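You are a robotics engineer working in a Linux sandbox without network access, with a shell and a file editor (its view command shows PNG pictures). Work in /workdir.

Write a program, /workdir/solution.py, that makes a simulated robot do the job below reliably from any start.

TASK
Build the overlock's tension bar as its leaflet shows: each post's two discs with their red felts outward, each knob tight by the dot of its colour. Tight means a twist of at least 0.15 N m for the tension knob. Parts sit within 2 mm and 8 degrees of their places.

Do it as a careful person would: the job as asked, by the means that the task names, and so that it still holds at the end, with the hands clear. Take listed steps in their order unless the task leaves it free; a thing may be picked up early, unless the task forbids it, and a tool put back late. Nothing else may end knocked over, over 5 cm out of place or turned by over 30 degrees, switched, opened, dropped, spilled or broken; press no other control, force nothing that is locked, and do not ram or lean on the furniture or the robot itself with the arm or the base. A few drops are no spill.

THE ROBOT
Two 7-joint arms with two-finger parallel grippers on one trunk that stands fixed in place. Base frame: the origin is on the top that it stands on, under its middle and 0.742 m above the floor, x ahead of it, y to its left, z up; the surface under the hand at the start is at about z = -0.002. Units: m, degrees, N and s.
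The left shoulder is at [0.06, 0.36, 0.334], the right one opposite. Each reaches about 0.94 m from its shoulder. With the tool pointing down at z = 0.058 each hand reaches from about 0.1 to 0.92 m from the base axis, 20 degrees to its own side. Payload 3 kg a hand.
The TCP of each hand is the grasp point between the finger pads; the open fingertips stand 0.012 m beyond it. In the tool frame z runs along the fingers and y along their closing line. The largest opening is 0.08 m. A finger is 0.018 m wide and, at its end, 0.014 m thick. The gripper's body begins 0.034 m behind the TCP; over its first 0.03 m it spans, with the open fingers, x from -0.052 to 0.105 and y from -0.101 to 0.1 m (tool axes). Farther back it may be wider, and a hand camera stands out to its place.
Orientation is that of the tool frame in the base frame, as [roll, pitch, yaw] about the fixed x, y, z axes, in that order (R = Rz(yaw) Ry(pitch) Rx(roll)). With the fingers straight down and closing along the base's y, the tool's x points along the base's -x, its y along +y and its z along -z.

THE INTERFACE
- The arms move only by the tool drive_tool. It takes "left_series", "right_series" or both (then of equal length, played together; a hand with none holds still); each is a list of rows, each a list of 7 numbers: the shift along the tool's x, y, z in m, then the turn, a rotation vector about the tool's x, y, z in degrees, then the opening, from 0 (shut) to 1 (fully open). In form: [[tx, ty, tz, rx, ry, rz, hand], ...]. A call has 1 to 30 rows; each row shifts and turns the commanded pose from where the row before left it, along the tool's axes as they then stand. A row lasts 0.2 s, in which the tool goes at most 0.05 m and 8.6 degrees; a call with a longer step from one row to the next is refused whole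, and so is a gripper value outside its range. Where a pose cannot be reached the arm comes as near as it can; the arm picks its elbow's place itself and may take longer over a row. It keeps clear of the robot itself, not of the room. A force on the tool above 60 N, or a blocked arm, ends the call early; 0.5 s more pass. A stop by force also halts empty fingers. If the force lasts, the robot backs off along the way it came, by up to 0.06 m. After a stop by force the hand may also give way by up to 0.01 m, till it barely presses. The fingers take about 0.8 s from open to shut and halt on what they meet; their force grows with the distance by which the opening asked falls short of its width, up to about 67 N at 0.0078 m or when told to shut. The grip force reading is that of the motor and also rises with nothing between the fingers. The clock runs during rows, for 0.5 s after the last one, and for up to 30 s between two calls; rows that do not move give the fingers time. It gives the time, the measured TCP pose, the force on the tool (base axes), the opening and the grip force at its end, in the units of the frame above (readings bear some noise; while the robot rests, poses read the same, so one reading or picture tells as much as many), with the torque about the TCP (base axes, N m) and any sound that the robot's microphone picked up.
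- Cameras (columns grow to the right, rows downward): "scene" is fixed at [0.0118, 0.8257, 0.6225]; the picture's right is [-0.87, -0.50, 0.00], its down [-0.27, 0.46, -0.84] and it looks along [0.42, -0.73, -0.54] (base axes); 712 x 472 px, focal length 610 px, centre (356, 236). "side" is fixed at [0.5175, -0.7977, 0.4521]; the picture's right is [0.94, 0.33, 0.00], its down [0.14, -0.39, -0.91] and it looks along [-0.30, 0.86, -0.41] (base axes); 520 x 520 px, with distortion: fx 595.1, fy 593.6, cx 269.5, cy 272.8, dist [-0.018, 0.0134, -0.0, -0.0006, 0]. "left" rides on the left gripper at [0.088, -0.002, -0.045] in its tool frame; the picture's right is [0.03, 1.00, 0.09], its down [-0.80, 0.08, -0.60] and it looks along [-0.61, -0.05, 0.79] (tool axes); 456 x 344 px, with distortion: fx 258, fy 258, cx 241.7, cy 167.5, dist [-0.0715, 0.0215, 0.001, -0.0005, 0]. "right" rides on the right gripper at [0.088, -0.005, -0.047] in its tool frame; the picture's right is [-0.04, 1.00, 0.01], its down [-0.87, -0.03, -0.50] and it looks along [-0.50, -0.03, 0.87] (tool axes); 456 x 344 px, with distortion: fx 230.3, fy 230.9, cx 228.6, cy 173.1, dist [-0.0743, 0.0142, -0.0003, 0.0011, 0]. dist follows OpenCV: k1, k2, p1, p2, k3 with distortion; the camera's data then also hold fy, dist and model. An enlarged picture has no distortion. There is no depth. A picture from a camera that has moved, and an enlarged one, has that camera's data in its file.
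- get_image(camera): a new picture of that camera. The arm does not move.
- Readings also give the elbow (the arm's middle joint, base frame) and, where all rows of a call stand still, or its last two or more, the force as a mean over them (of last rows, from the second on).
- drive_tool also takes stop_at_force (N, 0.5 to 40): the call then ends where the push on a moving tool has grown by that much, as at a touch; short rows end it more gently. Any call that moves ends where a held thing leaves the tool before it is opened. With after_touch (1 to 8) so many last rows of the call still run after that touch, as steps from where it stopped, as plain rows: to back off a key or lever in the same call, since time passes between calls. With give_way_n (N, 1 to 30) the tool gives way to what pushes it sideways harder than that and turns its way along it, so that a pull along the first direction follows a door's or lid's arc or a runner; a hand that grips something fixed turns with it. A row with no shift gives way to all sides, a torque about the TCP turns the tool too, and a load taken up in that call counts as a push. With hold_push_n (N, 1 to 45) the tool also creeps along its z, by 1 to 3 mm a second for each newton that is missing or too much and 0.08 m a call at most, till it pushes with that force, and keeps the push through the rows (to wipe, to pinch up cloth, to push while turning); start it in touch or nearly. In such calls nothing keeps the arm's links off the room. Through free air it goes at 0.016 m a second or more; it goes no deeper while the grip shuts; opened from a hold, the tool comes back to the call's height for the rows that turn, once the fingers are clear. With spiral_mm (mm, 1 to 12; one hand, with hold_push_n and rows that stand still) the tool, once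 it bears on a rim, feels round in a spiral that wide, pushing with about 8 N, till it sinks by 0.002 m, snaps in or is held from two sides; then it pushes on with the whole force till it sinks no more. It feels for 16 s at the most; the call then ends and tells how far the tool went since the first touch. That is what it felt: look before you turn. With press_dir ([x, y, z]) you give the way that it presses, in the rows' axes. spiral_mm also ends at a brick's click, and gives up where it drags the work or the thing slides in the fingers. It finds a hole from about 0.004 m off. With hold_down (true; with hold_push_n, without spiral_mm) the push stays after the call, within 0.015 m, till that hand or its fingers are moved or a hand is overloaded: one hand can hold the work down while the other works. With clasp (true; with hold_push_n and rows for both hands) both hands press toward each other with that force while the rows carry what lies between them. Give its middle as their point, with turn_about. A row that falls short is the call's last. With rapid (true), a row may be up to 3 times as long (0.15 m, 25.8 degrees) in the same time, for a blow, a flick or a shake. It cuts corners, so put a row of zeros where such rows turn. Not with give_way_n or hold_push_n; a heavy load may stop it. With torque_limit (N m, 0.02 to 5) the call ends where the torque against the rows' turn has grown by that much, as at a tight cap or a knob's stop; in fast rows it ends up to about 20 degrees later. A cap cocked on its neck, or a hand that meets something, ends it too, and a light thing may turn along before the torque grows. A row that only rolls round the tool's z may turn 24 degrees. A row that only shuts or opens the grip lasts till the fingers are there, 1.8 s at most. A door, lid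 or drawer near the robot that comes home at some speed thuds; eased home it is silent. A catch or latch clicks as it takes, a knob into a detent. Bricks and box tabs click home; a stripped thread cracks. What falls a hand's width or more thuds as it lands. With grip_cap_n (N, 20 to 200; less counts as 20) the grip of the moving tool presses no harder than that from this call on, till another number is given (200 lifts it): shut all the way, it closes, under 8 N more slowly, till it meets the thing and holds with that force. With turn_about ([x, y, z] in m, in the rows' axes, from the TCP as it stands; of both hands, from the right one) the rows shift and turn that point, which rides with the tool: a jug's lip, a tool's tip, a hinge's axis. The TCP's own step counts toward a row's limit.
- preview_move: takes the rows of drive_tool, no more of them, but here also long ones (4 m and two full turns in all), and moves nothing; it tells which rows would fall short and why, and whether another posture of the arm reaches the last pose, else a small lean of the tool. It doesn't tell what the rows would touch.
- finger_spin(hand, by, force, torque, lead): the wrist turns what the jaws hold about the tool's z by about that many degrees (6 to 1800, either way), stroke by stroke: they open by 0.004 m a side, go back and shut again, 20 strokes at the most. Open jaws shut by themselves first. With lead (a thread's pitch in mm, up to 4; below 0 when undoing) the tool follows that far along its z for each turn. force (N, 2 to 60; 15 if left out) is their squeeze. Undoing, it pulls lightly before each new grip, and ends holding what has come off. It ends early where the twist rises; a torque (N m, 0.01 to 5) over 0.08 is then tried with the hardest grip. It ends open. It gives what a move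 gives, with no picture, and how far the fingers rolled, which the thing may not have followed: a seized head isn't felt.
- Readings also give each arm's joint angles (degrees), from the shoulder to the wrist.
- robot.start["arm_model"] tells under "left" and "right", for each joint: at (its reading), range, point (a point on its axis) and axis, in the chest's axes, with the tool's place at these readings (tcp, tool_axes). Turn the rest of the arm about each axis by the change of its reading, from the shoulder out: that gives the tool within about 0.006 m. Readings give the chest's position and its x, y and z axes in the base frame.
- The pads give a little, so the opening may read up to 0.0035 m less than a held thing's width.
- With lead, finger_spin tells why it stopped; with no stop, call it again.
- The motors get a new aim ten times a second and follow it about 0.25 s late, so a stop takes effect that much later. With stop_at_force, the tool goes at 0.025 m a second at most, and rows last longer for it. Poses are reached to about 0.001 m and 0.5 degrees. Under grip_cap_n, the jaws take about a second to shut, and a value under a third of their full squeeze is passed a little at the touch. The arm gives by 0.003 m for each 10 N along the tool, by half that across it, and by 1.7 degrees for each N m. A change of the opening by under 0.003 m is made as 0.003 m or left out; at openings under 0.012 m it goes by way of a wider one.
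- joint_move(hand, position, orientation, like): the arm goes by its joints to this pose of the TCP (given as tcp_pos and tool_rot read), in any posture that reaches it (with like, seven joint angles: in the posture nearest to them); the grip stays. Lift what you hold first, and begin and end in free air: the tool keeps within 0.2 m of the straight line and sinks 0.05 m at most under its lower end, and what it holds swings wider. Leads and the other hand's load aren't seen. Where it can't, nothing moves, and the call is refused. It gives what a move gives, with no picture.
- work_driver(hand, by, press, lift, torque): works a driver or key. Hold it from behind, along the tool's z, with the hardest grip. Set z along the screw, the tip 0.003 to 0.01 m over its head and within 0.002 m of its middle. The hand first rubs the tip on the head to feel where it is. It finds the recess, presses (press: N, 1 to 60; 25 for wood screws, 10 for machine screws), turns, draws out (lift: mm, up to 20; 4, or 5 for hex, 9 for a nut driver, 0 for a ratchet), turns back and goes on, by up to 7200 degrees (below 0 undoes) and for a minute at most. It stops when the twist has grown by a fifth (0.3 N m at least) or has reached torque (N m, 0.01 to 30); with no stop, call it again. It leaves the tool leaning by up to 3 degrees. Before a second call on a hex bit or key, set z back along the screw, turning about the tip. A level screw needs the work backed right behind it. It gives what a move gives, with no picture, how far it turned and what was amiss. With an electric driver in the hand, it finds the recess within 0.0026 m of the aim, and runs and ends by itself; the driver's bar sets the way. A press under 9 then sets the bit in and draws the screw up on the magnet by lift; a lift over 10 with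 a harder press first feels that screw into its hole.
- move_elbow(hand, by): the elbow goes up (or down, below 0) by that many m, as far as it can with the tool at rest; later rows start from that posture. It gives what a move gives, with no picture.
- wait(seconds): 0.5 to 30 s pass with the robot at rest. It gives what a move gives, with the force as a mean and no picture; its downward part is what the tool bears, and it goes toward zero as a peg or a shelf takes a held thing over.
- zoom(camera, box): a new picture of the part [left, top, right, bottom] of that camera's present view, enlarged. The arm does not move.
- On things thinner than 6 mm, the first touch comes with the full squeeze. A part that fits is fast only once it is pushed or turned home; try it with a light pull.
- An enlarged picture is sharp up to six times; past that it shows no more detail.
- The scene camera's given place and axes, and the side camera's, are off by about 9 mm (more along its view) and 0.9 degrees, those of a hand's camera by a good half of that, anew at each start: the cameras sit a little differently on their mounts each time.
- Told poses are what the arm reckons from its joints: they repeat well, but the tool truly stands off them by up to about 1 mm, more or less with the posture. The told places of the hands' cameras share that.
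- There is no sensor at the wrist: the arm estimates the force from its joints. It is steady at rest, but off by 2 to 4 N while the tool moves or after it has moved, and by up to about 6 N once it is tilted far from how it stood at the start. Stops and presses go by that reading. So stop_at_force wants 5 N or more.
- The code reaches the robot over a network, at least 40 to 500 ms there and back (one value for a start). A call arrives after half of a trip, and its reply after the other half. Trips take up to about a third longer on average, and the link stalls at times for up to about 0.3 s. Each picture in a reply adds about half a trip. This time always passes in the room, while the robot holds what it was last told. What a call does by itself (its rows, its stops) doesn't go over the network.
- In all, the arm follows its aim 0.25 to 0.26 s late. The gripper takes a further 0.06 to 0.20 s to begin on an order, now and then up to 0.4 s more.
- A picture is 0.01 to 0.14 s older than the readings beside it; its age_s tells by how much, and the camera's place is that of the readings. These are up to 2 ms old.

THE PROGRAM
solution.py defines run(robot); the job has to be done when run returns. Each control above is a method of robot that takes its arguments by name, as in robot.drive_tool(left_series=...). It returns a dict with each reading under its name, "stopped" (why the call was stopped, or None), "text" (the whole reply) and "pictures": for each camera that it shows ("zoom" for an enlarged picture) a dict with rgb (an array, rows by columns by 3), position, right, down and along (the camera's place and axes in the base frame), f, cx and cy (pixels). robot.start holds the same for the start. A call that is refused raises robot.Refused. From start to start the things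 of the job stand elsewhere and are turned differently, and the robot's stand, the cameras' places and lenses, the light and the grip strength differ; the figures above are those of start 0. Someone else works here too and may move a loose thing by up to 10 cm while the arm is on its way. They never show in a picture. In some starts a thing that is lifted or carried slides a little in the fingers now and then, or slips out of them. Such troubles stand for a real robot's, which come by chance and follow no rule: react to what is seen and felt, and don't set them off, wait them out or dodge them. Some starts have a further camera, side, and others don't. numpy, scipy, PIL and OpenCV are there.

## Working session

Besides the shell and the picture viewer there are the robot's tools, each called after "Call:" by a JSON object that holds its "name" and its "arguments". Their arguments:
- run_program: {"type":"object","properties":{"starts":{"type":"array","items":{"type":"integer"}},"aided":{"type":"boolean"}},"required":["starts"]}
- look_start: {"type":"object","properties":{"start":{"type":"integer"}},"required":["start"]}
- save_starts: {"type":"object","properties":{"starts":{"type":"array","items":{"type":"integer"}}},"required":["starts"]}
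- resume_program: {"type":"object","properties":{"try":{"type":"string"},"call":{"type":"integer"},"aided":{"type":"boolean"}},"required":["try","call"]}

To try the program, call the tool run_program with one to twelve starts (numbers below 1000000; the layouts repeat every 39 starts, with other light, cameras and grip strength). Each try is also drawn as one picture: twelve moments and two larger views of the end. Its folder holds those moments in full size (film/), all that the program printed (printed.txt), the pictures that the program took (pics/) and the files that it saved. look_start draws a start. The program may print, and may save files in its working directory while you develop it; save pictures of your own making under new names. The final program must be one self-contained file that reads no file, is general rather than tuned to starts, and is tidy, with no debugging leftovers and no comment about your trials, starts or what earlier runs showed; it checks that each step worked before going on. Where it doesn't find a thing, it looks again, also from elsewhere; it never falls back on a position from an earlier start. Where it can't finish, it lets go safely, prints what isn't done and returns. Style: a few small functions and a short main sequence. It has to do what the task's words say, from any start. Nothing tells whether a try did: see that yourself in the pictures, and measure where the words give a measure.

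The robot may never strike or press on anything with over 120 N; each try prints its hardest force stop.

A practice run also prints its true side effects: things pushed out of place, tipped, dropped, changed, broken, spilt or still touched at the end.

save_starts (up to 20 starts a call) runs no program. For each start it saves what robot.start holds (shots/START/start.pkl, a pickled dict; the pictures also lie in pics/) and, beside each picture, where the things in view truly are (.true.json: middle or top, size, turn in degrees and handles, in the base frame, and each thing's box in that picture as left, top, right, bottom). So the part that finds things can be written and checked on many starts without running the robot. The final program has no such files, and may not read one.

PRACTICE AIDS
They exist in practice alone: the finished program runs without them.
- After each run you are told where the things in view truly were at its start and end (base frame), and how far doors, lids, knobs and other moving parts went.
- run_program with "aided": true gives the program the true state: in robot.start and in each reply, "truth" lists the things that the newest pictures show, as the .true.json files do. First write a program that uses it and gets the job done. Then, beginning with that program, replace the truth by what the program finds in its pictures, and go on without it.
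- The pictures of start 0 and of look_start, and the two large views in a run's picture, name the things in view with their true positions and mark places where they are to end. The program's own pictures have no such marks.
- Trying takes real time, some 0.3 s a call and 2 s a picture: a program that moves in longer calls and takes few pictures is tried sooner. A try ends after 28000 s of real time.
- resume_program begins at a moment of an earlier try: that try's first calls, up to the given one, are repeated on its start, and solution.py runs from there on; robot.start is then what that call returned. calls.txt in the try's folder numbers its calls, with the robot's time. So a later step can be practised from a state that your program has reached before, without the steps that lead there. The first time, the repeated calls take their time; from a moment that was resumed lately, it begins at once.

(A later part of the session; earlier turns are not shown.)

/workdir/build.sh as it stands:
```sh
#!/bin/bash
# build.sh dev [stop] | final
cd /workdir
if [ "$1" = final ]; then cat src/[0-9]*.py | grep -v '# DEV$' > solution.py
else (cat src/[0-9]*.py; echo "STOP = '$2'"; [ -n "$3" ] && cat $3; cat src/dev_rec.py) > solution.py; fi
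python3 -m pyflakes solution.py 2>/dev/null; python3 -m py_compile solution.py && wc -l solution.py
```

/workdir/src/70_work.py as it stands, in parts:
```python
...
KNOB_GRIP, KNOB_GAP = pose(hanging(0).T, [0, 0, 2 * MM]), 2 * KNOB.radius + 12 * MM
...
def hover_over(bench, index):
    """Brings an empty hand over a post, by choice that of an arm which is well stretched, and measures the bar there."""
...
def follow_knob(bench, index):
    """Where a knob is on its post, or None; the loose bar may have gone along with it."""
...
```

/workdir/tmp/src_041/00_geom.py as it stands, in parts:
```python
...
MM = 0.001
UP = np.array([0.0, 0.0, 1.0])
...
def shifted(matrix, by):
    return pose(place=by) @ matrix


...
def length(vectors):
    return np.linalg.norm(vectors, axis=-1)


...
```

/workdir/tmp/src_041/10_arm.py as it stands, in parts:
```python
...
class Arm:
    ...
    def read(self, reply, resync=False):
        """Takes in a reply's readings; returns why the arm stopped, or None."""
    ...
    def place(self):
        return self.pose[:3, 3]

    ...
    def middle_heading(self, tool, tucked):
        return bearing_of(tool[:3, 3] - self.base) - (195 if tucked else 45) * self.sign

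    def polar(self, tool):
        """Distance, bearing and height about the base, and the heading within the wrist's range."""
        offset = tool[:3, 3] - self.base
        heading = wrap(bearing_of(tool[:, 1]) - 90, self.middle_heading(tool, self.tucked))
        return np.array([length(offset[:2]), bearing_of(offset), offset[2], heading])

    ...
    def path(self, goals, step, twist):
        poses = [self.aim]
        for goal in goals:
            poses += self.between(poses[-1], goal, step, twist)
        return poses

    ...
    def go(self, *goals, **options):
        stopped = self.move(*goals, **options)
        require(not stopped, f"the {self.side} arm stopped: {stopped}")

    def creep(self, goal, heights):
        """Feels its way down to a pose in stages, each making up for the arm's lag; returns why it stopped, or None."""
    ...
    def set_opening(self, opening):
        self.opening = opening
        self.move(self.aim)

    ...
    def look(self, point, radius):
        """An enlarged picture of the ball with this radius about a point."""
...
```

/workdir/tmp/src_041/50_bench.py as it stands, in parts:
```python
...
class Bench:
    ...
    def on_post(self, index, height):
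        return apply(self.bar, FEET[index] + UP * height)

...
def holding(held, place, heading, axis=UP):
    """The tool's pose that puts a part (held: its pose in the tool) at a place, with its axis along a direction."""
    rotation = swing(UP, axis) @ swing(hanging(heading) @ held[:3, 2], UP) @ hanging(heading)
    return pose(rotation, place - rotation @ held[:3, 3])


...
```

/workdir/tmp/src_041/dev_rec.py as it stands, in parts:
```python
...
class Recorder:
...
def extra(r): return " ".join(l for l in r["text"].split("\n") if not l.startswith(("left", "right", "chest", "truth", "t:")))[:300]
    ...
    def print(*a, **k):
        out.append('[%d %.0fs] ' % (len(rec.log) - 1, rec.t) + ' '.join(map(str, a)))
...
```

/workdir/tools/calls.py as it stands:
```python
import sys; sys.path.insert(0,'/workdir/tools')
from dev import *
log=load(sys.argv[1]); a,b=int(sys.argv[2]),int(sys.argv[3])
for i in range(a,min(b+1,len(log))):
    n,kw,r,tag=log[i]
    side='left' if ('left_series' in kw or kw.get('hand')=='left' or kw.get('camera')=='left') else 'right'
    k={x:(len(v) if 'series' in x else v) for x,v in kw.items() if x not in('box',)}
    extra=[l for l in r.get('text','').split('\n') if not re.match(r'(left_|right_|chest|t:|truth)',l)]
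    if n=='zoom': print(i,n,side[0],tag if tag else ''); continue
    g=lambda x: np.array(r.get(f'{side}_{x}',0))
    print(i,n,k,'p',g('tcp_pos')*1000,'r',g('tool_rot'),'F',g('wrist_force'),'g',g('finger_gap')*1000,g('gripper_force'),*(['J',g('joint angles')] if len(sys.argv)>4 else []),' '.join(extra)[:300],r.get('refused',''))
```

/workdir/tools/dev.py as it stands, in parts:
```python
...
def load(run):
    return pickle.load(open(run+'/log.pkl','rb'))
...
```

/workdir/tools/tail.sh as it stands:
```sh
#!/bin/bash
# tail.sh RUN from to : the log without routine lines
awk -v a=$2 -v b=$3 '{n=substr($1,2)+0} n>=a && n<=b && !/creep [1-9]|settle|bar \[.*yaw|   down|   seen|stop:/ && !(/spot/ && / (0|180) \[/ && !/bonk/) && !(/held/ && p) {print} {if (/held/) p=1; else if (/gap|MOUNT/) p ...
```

```bash
cd /workdir && tools/tail.sh runs/041_start97 700 900 260 | grep -v "held\|spot" | head -80; grep "yaw" runs/041_start97/out.txt | tail -14 | cut -c1-160
```

```text
[701 1184s] creep 0 [-0.47 0.24 -0.07]
[702 1186s] gap 25.8 [ 42.4 18.3 11.3 154.5 -25.1 7.9 -41.9]
[705 1188s] option left cost 0.4 (best 0.4) reach 0.40 lean 0 room 14.4 [ 0.4015 -63.8579 0.0732 -21.2529]
[722 1208s] on post red knob [-0.13 0.43 46.6 ] ax [0.2 0.3] 0.91
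[724 1214s] option right cost 5.0 (best 5.0) reach 0.40 lean 0 room 20.6 [ 0.4012 63.8529 0.0624 60. ]
[730 1220s] on post red knob [-0.64 0.07 46.91] ax [-0.2 -0.4] 0.96
[732 1228s] creep 0 [ 0.38 0.51 -0.17]
[733 1282s] spin right [237.2 -1.3 58.5] [ 68. 12.9 -3.4 155.4 3.6 10.9 1.8] fingers rolled: 720.0 strokes: 6
[735 1284s] on post red knob [-1.24 -1.06 44.85] ax [ 0.1 -0.3] 0.96
[736 1285s] creep 0 [-0.36 -0.15 0.39]
[737 1341s] spin right [236.6 -2.1 57.1] [ 67.9 13.1 -3.3 155.4 3.7 11. 2.5] fingers rolled: 720.0 strokes: 6
[739 1342s] on post red knob [-0.8 -0.21 43.01] ax [ 0. -0.2] 0.96
[740 1344s] creep 0 [ 0.14 -0.03 0.03]
[741 1403s] spin right [237. -3.9 55.4] [ 68. 13.4 -3.5 155.3 3.7 11.4 19. ] fingers rolled: 605.0 strokes: 7 stopped: the twist at the wrist rose to the torque asked for
[743 1405s] on post red knob [-1.31 -0.82 41.19] ax [-0.2 0.2] 0.95
[744 1407s] MOUNT green knob 2 knob
[747 1416s] tucked right [ 40.9 13.3 -51.9 148. -155.4 -27.2 -62.5]
[748 1416s] option right cost 2.9 (best 2.9) reach 0.24 lean 0 room 9.3 [ 0.2375 -3.4158 0.0109 210. ]
[750 1418s] part [ 297.95 -373.63 0.53] ax [-0.2 0.4] TRUE tension knob 0 [1. 0.4 0.5]
[752 1423s] creep 0 [-0.45 0.63 0.37]
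[753 1425s] gap 25.0 [ -9.9 21.5 -7.6 156. -134.3 -3.7 -92.7]
[763 1439s] option right cost 0.2 (best 0.2) reach 0.46 lean 0 room 14.4 [ 0.4589 64.2215 0.0735 158.6679]
[778 1455s] on post green knob [-0.14 0.06 46.67] ax [0.4 0.1] 0.94
[778 1455s] TIGHTEN 2
[779 1455s] option right cost 2.4 (best 2.4) reach 0.46 lean 0 room 21.0 [ 0.4594 63.621 0.0618 105. ]
[785 1458s] on post green knob [-0.22 -0.28 46.7 ] ax [ 0.4 -0.3] 0.94
[787 1466s] creep 0 [ 0.56 0.13 -0.41]
[788 1511s] spin right [265.1 51.2 59. ] [ 94.7 21.3 -26.5 142.8 28.9 20.4 118.4] fingers rolled: 720.0 strokes: 5
[790 1512s] on post green knob [ 0.91 -0.46 45.04] ax [0. 0.1] 0.91
[791 1514s] creep 0 [ 0.25 -0.28 0.05]
[791 1514s] the bar is drawn back [-9.514 1.6959 0. ]
[794 1570s] spin right [256.2 51.8 57.1] [ 97.9 21.8 -28.2 143.1 31.3 20.5 118.7] fingers rolled: 720.0 strokes: 5
[796 1571s] on post green knob [-3.61 7.66 42.68] ax [0.2 0.2] 0.91
[797 1573s] creep 0 [-0.49 0.36 0.01]
[798 1637s] spin right [256.8 50.5 57.1] [ 74.4 18.6 -8.4 144.6 8.6 17.5 93.2] fingers rolled: 677.0 strokes: 6
[800 1638s] on post green knob [-0.99 3.16 41.1 ] ax [0.2 0.1] 0.90
[801 1641s] creep 0 [ 0.48 0.44 -0.41]
[802 1655s] spin right [253. 53.2 55.8] [ 79.4 19.2 -12. 144.5 13.7 17.2 113.1] fingers rolled: 11.0 strokes: 2 stopped: the twist at the wrist rose to the torque asked for
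[804 1657s] on post green knob [-0.84 -0.46 41.15] ax [-0.1 0.1] 0.93
[805 1659s] MOUNT blue knob 3 knob
[807 1665s] option left cost 1.3 (best 1.3) reach 0.59 lean 0 room 15.0 [ 0.5886 -65.7923 0.0148 -105. ]
[811 1675s] part [ 301.62 -176.93 8.47] ax [-0.6 0.1] TRUE none
[813 1680s] creep 0 [-0.12 0.13 0.13]
[814 1682s] gap 25.2 [ 50.5 38.7 14.1 115.9 -19. 27.5 -26.6]
[817 1684s] option left cost 1.0 (best 1.0) reach 0.33 lean 0 room 14.4 [ 0.3354 -48.8397 0.073 -26.3453]
[827 1692s] bar seen left [225.16 57.68 13.38] ax [0. 0.1] 0.99
[827 1692s] the blue knob on the blue post: the bar is no longer where it was
[828 1696s] MOUNT blue knob 3 knob
[829 1696s] option left cost 0.0 (best 0.0) reach 0.41 lean 0 room 14.7 [ 0.4113 -51.5034 0.0732 -102.1456]
[847 1717s] on post blue knob [ 0.09 -0.58 46.62] ax [0.3 0. ] 0.95
[847 1717s] TIGHTEN 3
[849 1722s] option right cost 1.9 (best 1.9) reach 0.47 lean 0 room 9.7 [ 0.4732 57.3069 0.0621 105. ]
[854 1728s] on post blue knob [ 0.07 -0.28 46.49] ax [0.3 0.4] 0.95
[856 1736s] creep 0 [ 0.19 0.4 -0.07]
[857 1789s] spin right [315.3 38.1 59.6] [ 162.1 -56.1 -111.4 135. -77.3 52.5 2.2] fingers rolled: 720.0 strokes: 6
[859 1790s] on post blue knob [ 0.64 0.31 44.92] ax [-0.2 0.2] 0.95
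[860 1792s] creep 0 [0.6 0.34 0.09]
[861 1861s] spin right [316.8 36.9 58. ] [ 163.6 -52.9 -113.5 135.1 -74.7 49.3 111.9] fingers rolled: 589.0 strokes: 9
[863 1862s] on post blue knob [-0.17 -0.74 43.11] ax [0.1 0. ] 0.94
[864 1864s] creep 0 [ 0.12 -0.18 0.01]
[865 1926s] spin right [316.6 37.5 56. ] [ 159.7 -62.6 -109.1 134.3 -80.5 57.8 -65.4] fingers rolled: 720.0 strokes: 6
[867 1928s] on post blue knob [ 1.35 1.03 41. ] ax [0. 0.1] 0.95
[868 1929s] creep 0 [-0.72 -0.29 0.31]
[869 1944s] spin right [316.3 37.1 56.6] [ 160.6 -60. -110. 134.6 -79.8 55.8 -32.1] fingers rolled: 22.0 strokes: 2 stopped: the twist at the wrist rose to the torque asked for
[871 1945s] on post blue knob [-0.11 -0.62 41.04] ax [0.1 0.4] 0.96
[875 1957s] DONE
[565 818s]    bar [ 0.3396 -0.0929 -0.0953] [246.95  24.28  13.47] ax [-0.  0.] yaw 71.4 0.55
[581 837s]    bar [-3.6254 -0.7975 -0.0578] [243.59  23.39  13.41] ax [0. 0.] yaw 71.2 0.82
[600 859s]    bar [0.1604 0.121  0.0401] [243.6   23.57  13.46] ax [ 0. -0.] yaw 71.3 0.76
[631 1067s]    bar [ 2.1347 -0.754  -0.0294] [248.53  30.65  13.44] ax [-0.  0.] yaw 68.6 0.86
[653 1098s]    bar [-0.8643  0.5608 -0.3438] [247.63  31.26  13.12] ax [ 0.  -0.1] yaw 68.6 0.96
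[669 1131s]    bar [ 0.4113 -2.3297  0.3852] [248.25  28.58  13.48] ax [ 0. -0.] yaw 68.6 0.88
[678 1140s]    bar [-0.2374 -0.0223 -0.077 ] [247.95  28.57  13.39] ax [0.1 0. ] yaw 68.7 0.90
[710 1193s]    bar [0.0727 0.4954 0.4118] [248.11  29.01  13.79] ax [0. 0.] yaw 68.6 0.78
[729 1220s]    bar [-0.3988 -0.1054 -0.6527] [247.7   28.99  13.2 ] ax [-0.  -0.1] yaw 68.7 0.90
[768 1442s]    bar [ 4.7278 -1.7701  0.0746] [250.24  23.8   13.3 ] ax [0.1 0.1] yaw 63.6 0.92
[784 1458s]    bar [-0.2438  0.395  -0.0296] [250.11  24.22  13.2 ] ax [ 0. -0.] yaw 63.7 0.98
[821 1688s]    bar [-7.4858  0.4811 -0.039 ] [233.66  23.85  13.18] ax [-0.  0.] yaw 64.8 0.24
[833 1701s]    bar [-0.4827  0.1186  0.0887] [224.64  57.75  13.53] ax [0. 0.] yaw -12.1 0.95
[853 1728s]    bar [-0.4932 -0.3468  0.214 ] [224.32  57.98  13.62] ax [-0. -0.] yaw -12.5 0.93
```

```bash
cd /workdir && python3 tools/calls.py runs/041_start97 778 802 J | cut -c1-560
```

```text
778 zoom r 
779 preview_move {'right_series': 10} p 0 r 0 F 0 g 0 0 J 0 every row is in reach 
780 drive_tool {'right_series': 10} p [263.7  51.9  96.8] r [180.   -0.3 -75.1] F [-0.1  0.1  0.9] g 38.1 0.1 J [ 60.1  12.1   3.3 145.   -2.2  23.2 -39.6] right joints allow a turn about the tool's z of: [200.0, -210.0] 
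781 zoom r 
782 zoom r 
783 zoom r 
784 zoom r 
785 zoom r 
786 drive_tool {'right_series': 5, 'stop_at_force': 8} p [264.3  52.1  84.3] r [180.   -0.3 -75. ] F [ 0.4 -1.4  3.3] g 38.1 0.0 J [ 60.1  14.2   3.2 144.7  -2.6  21.4 -39.4] right joints allow a turn about the tool's z of: [200.0, -210.0] 
787 drive_tool {'right_series': 13, 'stop_at_force': 8} p [264.6  51.8  61.5] r [180.   -0.3 -75. ] F [-1.3 -1.3  1.9] g 38.1 0.0 J [ 60.2  18.1   2.9 144.   -3.4  18.2 -38.8] right joints allow a turn about the tool's z of: [200.0, -210.0] 
788 finger_spin {'hand': 'right', 'by': 720, 'lead': 1.0, 'torque': 0.28} p [265.1  51.2  59. ] r [-179.7   -0.2  104. ] F [ 0.3 -1.   1.7] g 41.8 0.0 J [ 94.7  21.3 -26.5 142.8  28.9  20.4 118.4] fingers rolled: 720.0 strokes: 5 
789 drive_tool {'right_series': 2} p [265.1  51.2  59. ] r [-179.7   -0.2  104. ] F [ 0.2 -1.   1.6] g 37.900000000000006 0.1 J [ 94.7  21.3 -26.5 142.8  28.9  20.4 118.4] right joints allow a turn about the tool's z of: [20.0, -360.0] 
790 zoom r 
791 drive_tool {'right_series': 2, 'stop_at_force': 8} p [265.1  52.   60.3] r [179.8  -0.1 104. ] F [-0.1 -1.6  1. ] g 37.900000000000006 0.0 J [ 95.4  21.2 -27.1 142.9  28.2  20.1 119.2] right joints allow a turn about the tool's z of: [20.0, -360.0] 
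792 drive_tool {'right_series': 2} p [265.2  51.9  60.4] r [179.9  -0.1 104. ] F [-0.2 -1.3  1.1] g 26.9 16.8 J [ 95.4  21.2 -27.1 142.9  28.2  20.2 119.2] right joints allow a turn about the tool's z of: [20.0, -360.0] 
793 drive_tool {'right_series': 8, 'stop_at_force': 12} p [255.7  53.8  60.4] r [179.9  -0.1 104. ] F [2.6 0.6 1. ] g 26.9 16.9 J [108.7  24.2 -37.7 142.2  39.7  23.  112.2] right joints allow a turn about the tool's z of: [20.0, -360.0] 
794 finger_spin {'hand': 'right', 'by': 720, 'lead': 1.0, 'torque': 0.28} p [256.2  51.8  57.1] r [-179.6   -0.1  103. ] F [-0.8 -0.4  0. ] g 41.8 0.1 J [ 97.9  21.8 -28.2 143.1  31.3  20.5 118.7] fingers rolled: 720.0 strokes: 5 
795 drive_tool {'right_series': 2} p [256.2  51.8  57.1] r [-179.6   -0.1  103. ] F [-0.6 -0.5 -0.1] g 37.900000000000006 0.0 J [ 97.9  21.8 -28.2 143.1  31.3  20.5 118.7] right joints allow a turn about the tool's z of: [20.0, -360.0] 
796 zoom r 
797 drive_tool {'right_series': 2, 'stop_at_force': 8} p [255.9  52.8  57.9] r [179.9   0.  103. ] F [-0.5  0.2  0.6] g 37.900000000000006 0.0 J [ 98.5  21.7 -28.7 143.2  30.8  20.2 119.4] right joints allow a turn about the tool's z of: [20.0, -360.0] 
798 finger_spin {'hand': 'right', 'by': 720, 'lead': 1.0, 'torque': 0.28} p [256.8  50.5  57.1] r [-179.7    0.2  145.1] F [-0.4  0.1  1. ] g 41.8 0.0 J [ 74.4  18.6  -8.4 144.6   8.6  17.5  93.2] fingers rolled: 677.0 strokes: 6 
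799 drive_tool {'right_series': 2} p [256.8  50.5  57.1] r [-179.7    0.2  145.1] F [-0.3  0.1  1.2] g 37.900000000000006 0.0 J [ 74.4  18.6  -8.4 144.6   8.6  17.5  93.2] right joints allow a turn about the tool's z of: [60.0, -350.0] 
800 zoom r 
801 drive_tool {'right_series': 4, 'stop_at_force': 8} p [253.6  53.4  55.9] r [179.9  -0.1 145.1] F [0.  0.2 1.1] g 37.900000000000006 0.1 J [ 74.3  18.9  -7.8 144.6   9.1  16.8  93.1] right joints allow a turn about the tool's z of: [60.0, -350.0] 
802 finger_spin {'hand': 'right', 'by': 720, 'lead': 1.0, 'torque': 0.28} p [253.   53.2  55.8] r [-180.    -0.1  121.8] F [-0.8 -0.4  2.4] g 41.0 0.0 J [ 79.4  19.2 -12.  144.5  13.7  17.2 113.1] fingers rolled: 11.0 strokes: 2 stopped: the twist at the wrist rose to the torque asked for 
```

```bash
cd /workdir && python3 tools/show.py runs/041_start97 785-785 790-790 796-796 800-800 804-804 821-821 && ls runs/041_start97; cat tools/show.py
```

```text
calls.txt
film
film.png
kept.pkl
log.pkl
out.txt
pics
printed.txt
solution.py
import sys; sys.path.insert(0,'/workdir/tools')
from dev import *
log=load(sys.argv[1]); ix=[]
for a in sys.argv[2:]:
    ix+=list(range(int(a.split('-')[0]),int(a.split('-')[-1])+1))
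ims=[bgr(cv2.resize(pic(log[i])['rgb'],(400,300)),i) for i in ix if i<len(log) and log[i][0]=='zoom']
mont(ims,'/workdir/tmp/a.png',min(4,len(ims)))
```

View /workdir/tmp/a.png

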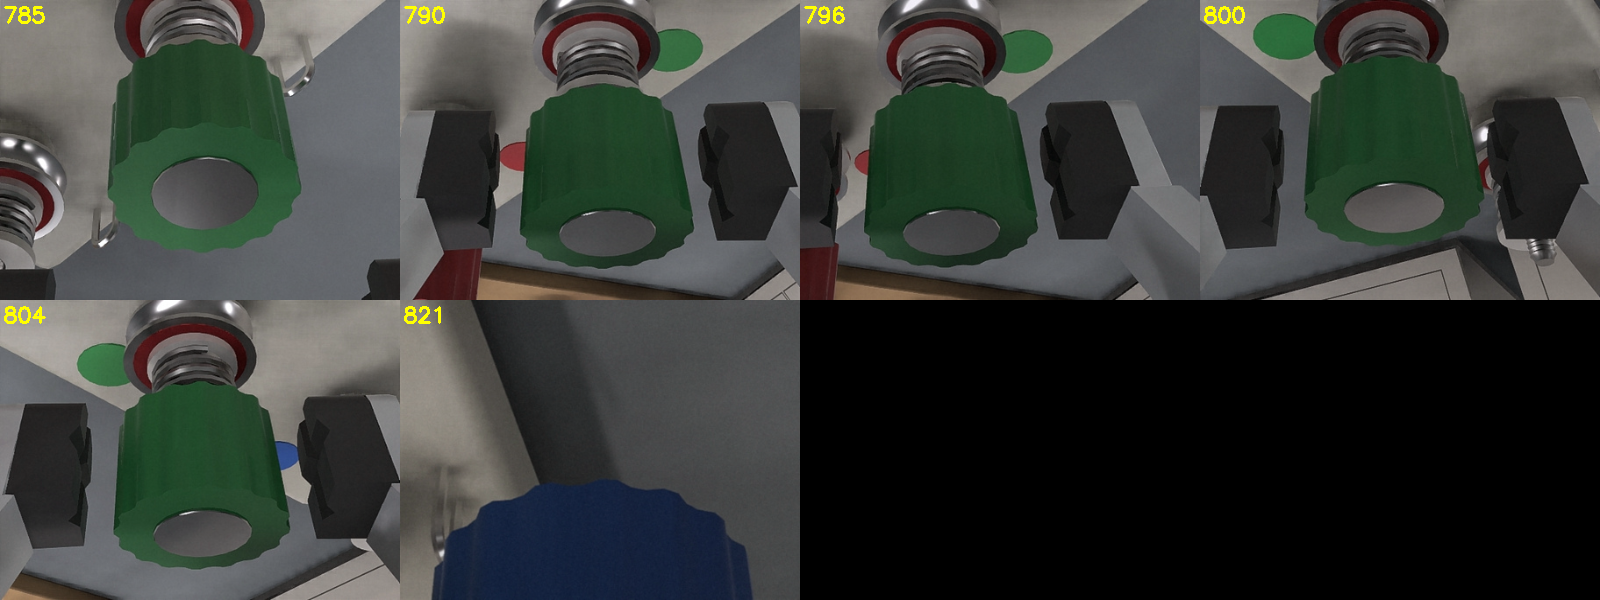

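```bash
cd /workdir && cat > tmp/t_yaw.py <<'E'
import re,glob
for d in sorted(glob.glob('runs/033*')+glob.glob('runs/038*')+glob.glob('runs/041*')):
    L=open(d+'/out.txt').read().split('\n')
    out=[];last=None;sp=[];idx=None
    for l in L:
        m=re.search(r'TIGHTEN (\d)',l)
        if m: idx=m.group(1)
        m=re.search(r'spin .*rolled: ([\d.]+) +strokes: (\d+)(.*)',l)
        if m: sp.append('%d/%s%s'%(float(m.group(1)),m.group(2),'*' if 'asked' in m.group(3) else '?' if 'stopped' in m.group(3) else ''))
        m=re.search(r'  bar \[.*yaw (-?[\d.]+) ([\d.]+)',l)
        if m and float(m.group(2))>0.5:
            y=float(m.group(1))
            if sp: out.append('%5.1f(%s)'%((y-last+180)%360-180,' '.join(s for s in sp if not re.match(r'720/[56]$',s)))); sp=[]
            last=y
    if sp: out.append('(%s)'%' '.join(s for s in sp if not re.match(r'720/[56]$',s)))
    print(d[5:],' '.join(out))
E
python3 tmp/t_yaw.py; cat src/10_arm.py
```

```text
033_start16  -0.1(636/6*)   0.0(620/6*)   0.0(602/7*) (648/6*)
033_start17  -1.7(610/7*)   0.4(625/7*)  -0.5(625/7*) (594/7*)
033_start18  -0.2(625/6*)   0.2(623/7*)   0.0(602/6*) (601/6*)
033_start46  -0.1(621/6*)   0.0(620/7*)  -0.2(595/7*) (650/7*)
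033_start47   0.0(621/7*)  -0.1(620/6*)   0.1(626/6*) (620/6*)
033_start49   0.2(610/6*)   0.4(595/6*)  -0.1(601/6*) (626/7*)
033_start50  -0.2(595/6*)   0.0(620/6*)  -0.5(625/6*) (595/7*)
033_start7   0.2(630/7*)   0.1(620/7*)   0.1(594/7*) (626/6*)
033_start8   0.2(597/6*)   0.0(620/6*)   0.0(602/6*) (620/6*)
038_start40  -2.3(601/6*)   0.0(625/6*)   0.0(626/7*) (626/6*)
038_start42   0.3(608/6*)   0.2(620/6*)  -0.2(602/6*) (608/6*)
038_start44   0.3(646/6*)  -0.1(621/7*)  -0.3(640/6*) (626/6*)
038_start45   1.3(620/6*)   0.2(610/6*)  -0.2(595/7*) (626/6*)
038_start48   0.3(620/6*)   0.0(595/6*)   0.0(625/6*) (626/6*)
038_start52  -0.3(620/6*)   0.0(596/5*)   0.4(594/6*) (608/6*)
038_start53  -2.1(674/5?)   0.0(29/2*)   1.6(620/6*)  -2.1(620/7*) (622/7*)
038_start56  -2.1(661/7*)  -0.1(601/7*)  -0.1(625/6*)   0.3(180/2?)
038_start57  -0.5(653/6*)  -0.5(620/7*)   0.2(613/6*) (602/6*)
038_start78  -1.3(602/6*)  -0.4(608/7*)  -0.3(626/6*) (620/7*)
038_start80   0.1(620/6*)   0.1(625/6*)   0.0(620/6*) (631/6*)
038_start86 
041_start119  -0.1(621/6*)  -0.1(624/6*)   0.0(620/6*) (609/6*)
041_start56  -1.5(610/6*)   0.0(588/7*)  -0.1(625/6*) (594/6*)
041_start82  -2.2(620/6*)  -1.0(582/6*)  -8.1(626/6*) (601/6*)
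041_start85   0.3(620/6*)   0.0(602/6*)  -0.2(595/6*) (625/7*)
041_start86   0.0(621/7*)   0.0(633/7*)  -0.7(625/6*) (620/7*)
041_start88   0.5(610/6*)   0.2(613/6*)  -1.0(625/6*) (625/7*)
041_start92   2.2(625/6*)   0.4(592/6*)  -2.1(601/6*) (670/7 650/6*)
041_start97  -2.7(620/7*)  -5.1(605/7*) -75.8(677/6 11/2*) (589/9 22/2*)


# ---------------------------------------------------------------- one arm with its camera

FULL_GAP = 0.08
TRAVEL_HEIGHT = 0.115
NEAREST_REACH, TUCKED_REACH = 0.31, 0.28
REST_JOINTS = np.array([-28, -27, 0, 133, 0, 74, 0.0])
USUAL_JOINTS = np.array([40, -25, 0, 168, 0, 37, -45.0])
TUCKED_JOINTS = np.array([84, 13, -51, 148, -156, -27, -45.0])
FACING_JOINTS = np.array([[24, -23, 0, 158, 107, 73, roll] for roll in (0.0, -90.0)])


class Arm:
    """An arm works in its usual posture, or tucked: with the wrist turned over, to reach close to its own base."""

    def __init__(self, robot, side):
        self.robot, self.side, self.sign = robot, side, 1 if side == "left" else -1
        self.model = robot.start["arm_model"][side]
        self.base = np.add(robot.start["chest position"], self.model["point"][0]) * [1, 1, 0]
        self.read(robot.start, resync=True)
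        self.opening = self.gap
        self.lens = robot.get_image(camera=side)["pictures"][side]
        self.size = np.array(self.lens["rgb"].shape[1::-1])
        self.camera = self.mount = inverse(self.pose) @ told_pose(self.lens)
        self.rest = self.tool_at(REST_JOINTS)
        self.white = None

    def read(self, reply, resync=False):
        """Takes in a reply's readings; returns why the arm stopped, or None."""
        rotation = Rotation.from_euler("xyz", reply[f"{self.side}_tool_rot"], degrees=True).as_matrix()
        self.pose = pose(rotation, reply[f"{self.side}_tcp_pos"])
        self.gap = reply[f"{self.side}_finger_gap"]
        self.joints = np.array(reply[f"{self.side}_joint angles"])
        stopped = reply["stopped"] or ("out of reach" if "out of reach" in reply["text"] else None)
        if resync or stopped:
            self.aim = self.pose
        return stopped

    @property
    def place(self):
        return self.pose[:3, 3]

    @property
    def tucked(self):
        return self.joints[4] < -90

    def at(self, reach, bearing, z, heading):
        """A hanging pose; the bearing from the base, and the heading from that, count toward the arm's own side."""
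        return pose(hanging((bearing + heading) * self.sign), self.base + turn(UP * bearing * self.sign) @ [reach, 0, z])

    def reach(self, tool):
        """How far the wrist is from the base's axis."""
        return length((apply(tool, [0, 0, -0.21]) - self.base)[:2])

    def middle_heading(self, tool, tucked):
        return bearing_of(tool[:3, 3] - self.base) - (195 if tucked else 45) * self.sign

    def polar(self, tool):
        """Distance, bearing and height about the base, and the heading within the wrist's range."""
        offset = tool[:3, 3] - self.base
        heading = wrap(bearing_of(tool[:, 1]) - 90, self.middle_heading(tool, self.tucked))
        return np.array([length(offset[:2]), bearing_of(offset), offset[2], heading])

    def between(self, start, goal, step, twist):
        """Poses from start to goal: long ways swing round the base, and a hanging hand turns within the wrist's range."""
        a, b = self.polar(start), self.polar(goal)
        if max(start[2, 2], goal[2, 2]) > -0.5:
            a[3] = b[3] = 0
        way = goal[:3, 3] - start[:3, 3]
        tilt = turn_of(turn(UP * -b[3]) @ goal[:3, :3] @ start[:3, :3].T @ turn(UP * a[3]))
        arc = length((b - a)[:3] * [1, np.radians(max(a[0], b[0])), 1])
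        count = int(max(arc / step, np.hypot(b[3] - a[3], length(tilt)) / twist)) + 1
        for t in np.arange(1, count + 1) / count:
            reach, bearing, z, heading = a + (b - a) * t
            place = self.base + turn(UP * bearing) @ [reach, 0, z]
            rotation = turn(UP * heading) @ turn(tilt * t) @ turn(UP * -a[3]) @ start[:3, :3]
            yield pose(rotation, place if length(way[:2]) > 0.06 else start[:3, 3] + way * t)

    def path(self, goals, step, twist):
        poses = [self.aim]
        for goal in goals:
            poses += self.between(poses[-1], goal, step, twist)
        return poses

    def rows(self, goals, step, twist):
        poses = self.path(goals, step, twist)
        steps = [inverse(a) @ b for a, b in zip(poses, poses[1:])]
        return [np.r_[s[:3, 3], turn_of(s), np.clip(self.opening / FULL_GAP, 0, 1)].tolist() for s in steps]

    def can_reach(self, *goals):
        plans = (self.rows(goals, 0.03 * coarse, 10 * coarse) for coarse in itertools.count(1, 0.5))
        rows = next(rows for rows in plans if len(rows) <= 30)
        return "fall short" not in self.robot.preview_move(**{f"{self.side}_series": rows})["text"]

    def move(self, *goals, step=0.04, **options):
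        """Moves through poses and comes to rest; returns why the arm stopped early, or None."""
        rows = self.rows([*goals, goals[-1]], step, 8)
        self.aim = goals[-1]
        for first in range(0, len(rows), 30):
            stopped = self.read(self.robot.drive_tool(**{f"{self.side}_series": rows[first:first + 30]}, **options))
            if stopped:
                print("   stop:", stopped[:150], self.place * 1000, self.joints)  # DEV
                return stopped
        return None

    def go(self, *goals, **options):
        stopped = self.move(*goals, **options)
        require(not stopped, f"the {self.side} arm stopped: {stopped}")

    def creep(self, goal, heights):
        """Feels its way down to a pose in stages, each making up for the arm's lag; returns why it stopped, or None."""
        for height in heights:
            stopped = self.move(shifted(goal, UP * height + self.aim[:3, 3] - self.place), step=(4 if height else 2) * MM, stop_at_force=8)
            print("   creep %.0f" % (height * 1000), ((self.place - goal[:3, 3] - UP * height) * 1000).round(2))  # DEV
            if stopped:
                return stopped
        return None

    def tool_at(self, joints):
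        """The tool's pose at some joint angles."""
        chain = pose(place=self.robot.start["chest position"])
        for axis, point, angle in zip(self.model["axis"], self.model["point"], joints - self.model["at"]):
            rotation = turn(np.multiply(axis, angle))
            chain = chain @ pose(rotation, point - rotation @ point)
        return chain @ pose(np.transpose(self.model["tool_axes"]), self.model["tcp"])

    def swing_to(self, joints, halvings=5):
        """Turns the joints evenly to new angles; in halves where the whole way is refused."""
        tool = self.tool_at(joints)
        angles = Rotation.from_matrix(tool[:3, :3]).as_euler("xyz", degrees=True)
        try:
            reply = self.robot.joint_move(hand=self.side, position=tool[:3, 3].tolist(), orientation=angles.tolist(), like=joints.tolist())
        except self.robot.Refused:
            require(halvings, f"the {self.side} arm cannot change its posture")
            self.swing_to((joints + self.joints) / 2, halvings - 1)
            self.swing_to(joints, halvings - 1)
            return
        stopped = self.read(reply, resync=True)
        if stopped:
            require("left the tool" in stopped, f"the {self.side} arm stopped: {stopped}")
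            self.swing_to(joints)

    def set_opening(self, opening):
        self.opening = opening
        self.move(self.aim)

    def zoom(self, low, high):
        box = np.clip([low, high], 0, self.size).ravel().tolist()
        return View(self.robot.zoom(camera=self.side, box=box)["pictures"]["zoom"], self)

    def overview(self):
        return self.zoom((0, 0), self.size)

    def look(self, point, radius):
        """An enlarged picture of the ball with this radius about a point."""
        local = apply(inverse(self.pose @ self.camera), point)
        depth = max(local[2], 0.3 * length(local))
        flat = local[:2] / depth
        k1, k2 = self.lens.get("dist", [0, 0])[:2]
        pixel = flat * np.polyval([k2, k1, 1], flat @ flat) * self.lens["f"] + [self.lens["cx"], self.lens["cy"]]
        half = self.size * np.clip(radius * self.lens["f"] * length(local) / depth ** 2 / self.size[1], 1 / 12, 1 / 2)
        middle = np.clip(pixel, half, self.size - half)
        return self.zoom(middle - half, middle + half)
```

```bash
cd /workdir && cat src/dev_rec.py; cat tmp/exp_fault.py | head -60; python3 - <<'E'
import sys; sys.path.insert(0,'tools')
from dev import *
log=load('runs/041_start97')
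for t in log[804][2]['truth']: print(t)
print(log[802][2]['text'])
E
```

```text
import pickle as _pickle, time as _time, traceback as _tb
class Recorder:
    def __init__(s, robot):
        s._r = robot; s.start = robot.start; s.Refused = robot.Refused; s.log = [('start', {}, s._pack(robot.start), None)]; s.tag = None; s.kept = {}; s.truth = robot.start.get('truth'); s.t = 0
    def _pack(s, r):
        r = dict(r); r['pictures'] = {k: dict(v, rgb=cv2.imencode('.jpg', v['rgb'], [cv2.IMWRITE_JPEG_QUALITY, 96, cv2.IMWRITE_JPEG_SAMPLING_FACTOR, cv2.IMWRITE_JPEG_SAMPLING_FACTOR_444])[1].tobytes()) for k, v in r.get('pictures', {}).items()}
        return r
    def __getattr__(s, name):
        f = getattr(s._r, name)
        def call(**kw):
            try: r = f(**kw)
            except s._r.Refused as e:
                s.log.append((name, kw, {'refused': str(e)}, s.tag)); raise
            s.log.append((name, kw, s._pack(r), s.tag)); s.truth = r.get('truth'); s.t = r.get('t', s.t); s.last = r
            return r
        return call
    def keep(s, key, value): s.kept[key] = value
    def save(s):
        _pickle.dump(s.kept, open('kept.pkl', 'wb'))
        _pickle.dump(s.log, open('log.pkl', 'wb'))
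def fmt(P): return '%s ax %s' % ((P[:3, 3] * 1000).round(2), np.degrees(np.arcsin(P[:2, 2])).round(1))
def name(p): return {FELT_UP: 'felt', DOME_UP: 'dome', SPRING: 'spri', KNOB: 'knob'}.get(p.shape, 'bonk')
def extra(r): return " ".join(l for l in r["text"].split("\n") if not l.startswith(("left", "right", "chest", "truth", "t:")))[:300]
def check(bench, part):
    T = [t for t in bench.robot.truth or [] if 'centre' in t]
    if not T: return ''
    t = min(T, key=lambda t: length(t['centre'] - part.place)); d = (part.place - t['centre']) * 1000
    return 'TRUE %s %s %s' % (t['name'], t['tilt'], d.round(1)) if length(d[:2]) < 15 else 'TRUE none'
_run = run
def run(robot):
    np.set_printoptions(precision=4, suppress=True, linewidth=200)
    rec = Recorder(robot); t0 = _time.time()
    import builtins, io
    global print
    out = []
    def print(*a, **k):
        out.append('[%d %.0fs] ' % (len(rec.log) - 1, rec.t) + ' '.join(map(str, a)))
    try: _run(rec)
    except Exception: out.append(_tb.format_exc()); out.append('CRASH ' + out[-1].strip().split('\n')[-1])
    finally:
        rec.save(); open('out.txt', 'w').write('\n'.join(out) + '\n'); builtins.print('real %.0f s' % (_time.time() - t0), out[-1][:100] if out else '')
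_slide_on, _tighten, _refit, _state = slide_on, tighten, refit_bar, {}
def slide_on(bench, mouth, depth):
    arm = bench.arm
    if bench.held.kind == "yellow knob" and 'perch' not in _state:
        _state['perch'] = 1; print("! FAULT perch")
        arm.creep(mouth @ pose(place=[0, 2.6 * MM, 0]), (2 * MM, 0.3 * MM)); return True
    return _slide_on(bench, mouth, depth)
def tighten(bench, kind, index):
    if index == 1 and 'off' not in _state:
        _state['off'] = 1; print("! FAULT off")
        hover_over(bench, index); arm, knob = bench.arm, follow_knob(bench, index)
        arm.creep(holding(KNOB_GRIP, knob.place + UP * 5 * MM, arm.polar(arm.pose)[3]), (0.02, 0)); arm.set_opening(0)
        arm.move(shifted(arm.aim, UP * 0.006), shifted(arm.aim, UP * 0.006 + bench.bar[:3, :3] @ [0.028, -0.012, 0]), step=0.004); arm.set_opening(0.04)
        arm.move(shifted(arm.aim, UP * 0.04))
    return _tighten(bench, kind, index)
def refit_bar(bench, index):
    if bench.held and bench.held.shape is SPRING and index == 2 and _state.setdefault('arm', bench.arm) is bench.arm and _state.get('n', 0) < 5:
        _state['n'] = _state.get('n', 0) + 1; raise Trouble("FAULT arm")
    return _refit(bench, index)
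{'name': 'tension bar', 'centre': [0.224, 0.055, 0.021], 'size': [0.256, 0.078, 0.06], 'yaw': -12.0, 'tilt': 0, 'foot_top_z': [-0.009, 0.051]}
{'name': 'tension disc', 'centre': [0.195, 0.064, 0.023], 'size': [0.027, 0.027, 0.004], 'yaw': -34.0, 'tilt': 0, 'foot_top_z': [0.021, 0.025]}
{'name': 'tension disc', 'centre': [0.316, 0.039, 0.027], 'size': [0.027, 0.027, 0.004], 'yaw': 53.0, 'tilt': 180, 'foot_top_z': [0.025, 0.029]}
{'name': 'needle spring', 'centre': [0.133, 0.077, 0.037], 'size': [0.018, 0.018, 0.016], 'yaw': -79.0, 'tilt': 0, 'foot_top_z': [0.029, 0.045]}
{'name': 'tension disc', 'centre': [0.316, 0.039, 0.023], 'size': [0.027, 0.027, 0.004], 'yaw': 26.0, 'tilt': 0, 'foot_top_z': [0.021, 0.025]}
{'name': 'tension disc', 'centre': [0.255, 0.051, 0.027], 'size': [0.027, 0.027, 0.004], 'yaw': 163.0, 'tilt': 180, 'foot_top_z': [0.025, 0.029]}
{'name': 'needle spring', 'centre': [0.194, 0.064, 0.037], 'size': [0.018, 0.018, 0.016], 'yaw': 148.0, 'tilt': 0, 'foot_top_z': [0.029, 0.045]}
{'name': 'tension disc', 'centre': [0.255, 0.051, 0.023], 'size': [0.027, 0.027, 0.004], 'yaw': 40.0, 'tilt': 0, 'foot_top_z': [0.021, 0.025]}
{'name': 'tension disc', 'centre': [0.195, 0.064, 0.027], 'size': [0.027, 0.027, 0.004], 'yaw': 33.0, 'tilt': 180, 'foot_top_z': [0.025, 0.029]}
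{'name': 'looper spring', 'centre': [0.316, 0.039, 0.037], 'size': [0.018, 0.018, 0.016], 'yaw': 133.0, 'tilt': 0, 'foot_top_z': [0.029, 0.045]}
{'name': 'tension disc', 'centre': [0.134, 0.077, 0.023], 'size': [0.027, 0.027, 0.004], 'yaw': 62.0, 'tilt': 0, 'foot_top_z': [0.021, 0.025]}
{'name': 'tension disc', 'centre': [0.134, 0.077, 0.027], 'size': [0.027, 0.027, 0.004], 'yaw': 10.0, 'tilt': 180, 'foot_top_z': [0.025, 0.029]}
{'name': 'looper spring', 'centre': [0.256, 0.051, 0.037], 'size': [0.018, 0.018, 0.016], 'yaw': 101.0, 'tilt': 0, 'foot_top_z': [0.029, 0.045]}
{'name': 'tension knob', 'centre': [0.134, 0.078, 0.054], 'size': [0.027, 0.026, 0.019], 'yaw': -120.0, 'tilt': 0, 'foot_top_z': [0.045, 0.063]}
{'name': 'tension knob', 'centre': [0.194, 0.064, 0.054], 'size': [0.027, 0.026, 0.019], 'yaw': -133.0, 'tilt': 0, 'foot_top_z': [0.045, 0.063]}
{'name': 'tension knob', 'centre': [0.255, 0.051, 0.054], 'size': [0.027, 0.026, 0.019], 'yaw': 26.0, 'tilt': 0, 'foot_top_z': [0.045, 0.063]}
t: 1655.4
left_tcp_pos: [0.4216, 0.5537, 0.4168]
left_tool_rot: [-179.9, -0.1, -152.2]
left_wrist_force: [0.1, 1.3, 0.5]
left_mean force: [0.14, 1.35, 0.56]
left_wrist_torque: [-0.15, 0.29, -0.15]
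left_finger_gap: 0.0338
left_gripper_force: 0.1
left_joint angles: [-7.1, -28.3, -17.7, 133.1, -8.5, 74.4, 7.3]
left_elbow: [-0.023, 0.375, 0.649]
right_tcp_pos: [0.253, 0.0532, 0.0558]
right_tool_rot: [-180.0, -0.1, 121.8]
right_wrist_force: [-0.8, -0.4, 2.4]
right_mean force: [-1.01, -0.19, 2.37]
right_wrist_torque: [0.04, -0.33, -0.11]
right_finger_gap: 0.041
right_gripper_force: 0.0
right_joint angles: [79.4, 19.2, -12.0, 144.5, 13.7, 17.2, 113.1]
right_elbow: [0.11, -0.186, 0.606]
chest position: [0.0, 0.0, 0.3339]
chest axes: [[1.0, 0.0, 0.0], [0.0, 1.0, 0.0], [0.0, 0.0, 1.0]]
fingers rolled: 11.0
strokes: 2
stopped: the twist at the wrist rose to the torque asked for
```

```bash
cd /workdir && cat > tmp/exp_twist.py <<'E'
_steps = leaflet_steps
def leaflet_steps():
    return [s for s in _steps() if s[-1] in (1, 2)]
def rel(bench, index):
    bench.arm.look(bench.on_post(index, 0.04), 0.02)
    T = bench.robot.truth
    k = min((t for t in T if t['name'] == 'tension knob'), key=lambda t: length(t['centre'] - bench.arm.place)); b = [t for t in T if t['name'] == 'tension bar'][0]
    return 'knob %.0f bar %.0f rel %.0f' % (k['yaw'], b['yaw'], (k['yaw'] - b['yaw']) % 360)
def tighten(bench, kind, index):
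    hover_over(bench, index)
    arm, knob = bench.arm, follow_knob(bench, index)
    opt = {} if index == 2 else dict(torque=0.2)
    for turns in range(6):
        arm.creep(holding(KNOB_GRIP, knob.place, arm.polar(arm.pose)[3]), (0,) if turns else (0.022, 0))
        reply = bench.robot.finger_spin(hand=arm.side, by=720, lead=1.0, **opt)
        arm.read(reply, resync=True)
        print("X  spin", opt, arm.side, arm.joints, extra(reply), rel(bench, index))
        arm.set_opening(KNOB_GAP)
        knob = follow_knob(bench, index)
        if "twist" in reply["text"] and knob.place[2] < bench.on_post(index, 42 * MM)[2]: break
    arm.go(holding(KNOB_GRIP, knob.place, arm.middle_heading(arm.pose, arm.tucked) + 40))
    arm.creep(holding(KNOB_GRIP, follow_knob(bench, index).place, arm.polar(arm.pose)[3]), (0,))
    tq = lambda r: "F %s T %s" % (r[arm.side + '_wrist_force'], r[arm.side + '_wrist_torque'])
    print("X  open", tq(bench.robot.last))
    arm.set_opening(0)
    print("X  shut", tq(bench.robot.last), rel(bench, index))
    r = bench.robot.drive_tool(**{arm.side + '_series': [[0] * 7] * 8}, hold_push_n=10); t0 = r[arm.side + '_wrist_torque'][2]
    print("X  push", tq(r), extra(r), r[arm.side + '_tcp_pos'], rel(bench, index))
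    for i in range(40):
        r = bench.robot.drive_tool(**{arm.side + '_series': [[0, 0, 0, 0, 0, 1, 0]] * 2}, hold_push_n=10)
        print("X  turn", 2 * i + 2, tq(r), extra(r), r[arm.side + '_tcp_pos'], rel(bench, index))
        if abs(r[arm.side + '_wrist_torque'][2] - t0) > 0.5: break
    arm.read(r, resync=True)
    arm.set_opening(KNOB_GAP)
    print("X  open", tq(bench.robot.last), rel(bench, index))
    arm.go(shifted(arm.aim, UP * 0.035), step=0.01)
E
./build.sh dev x tmp/exp_twist.py
```

```text
1516 solution.py
```

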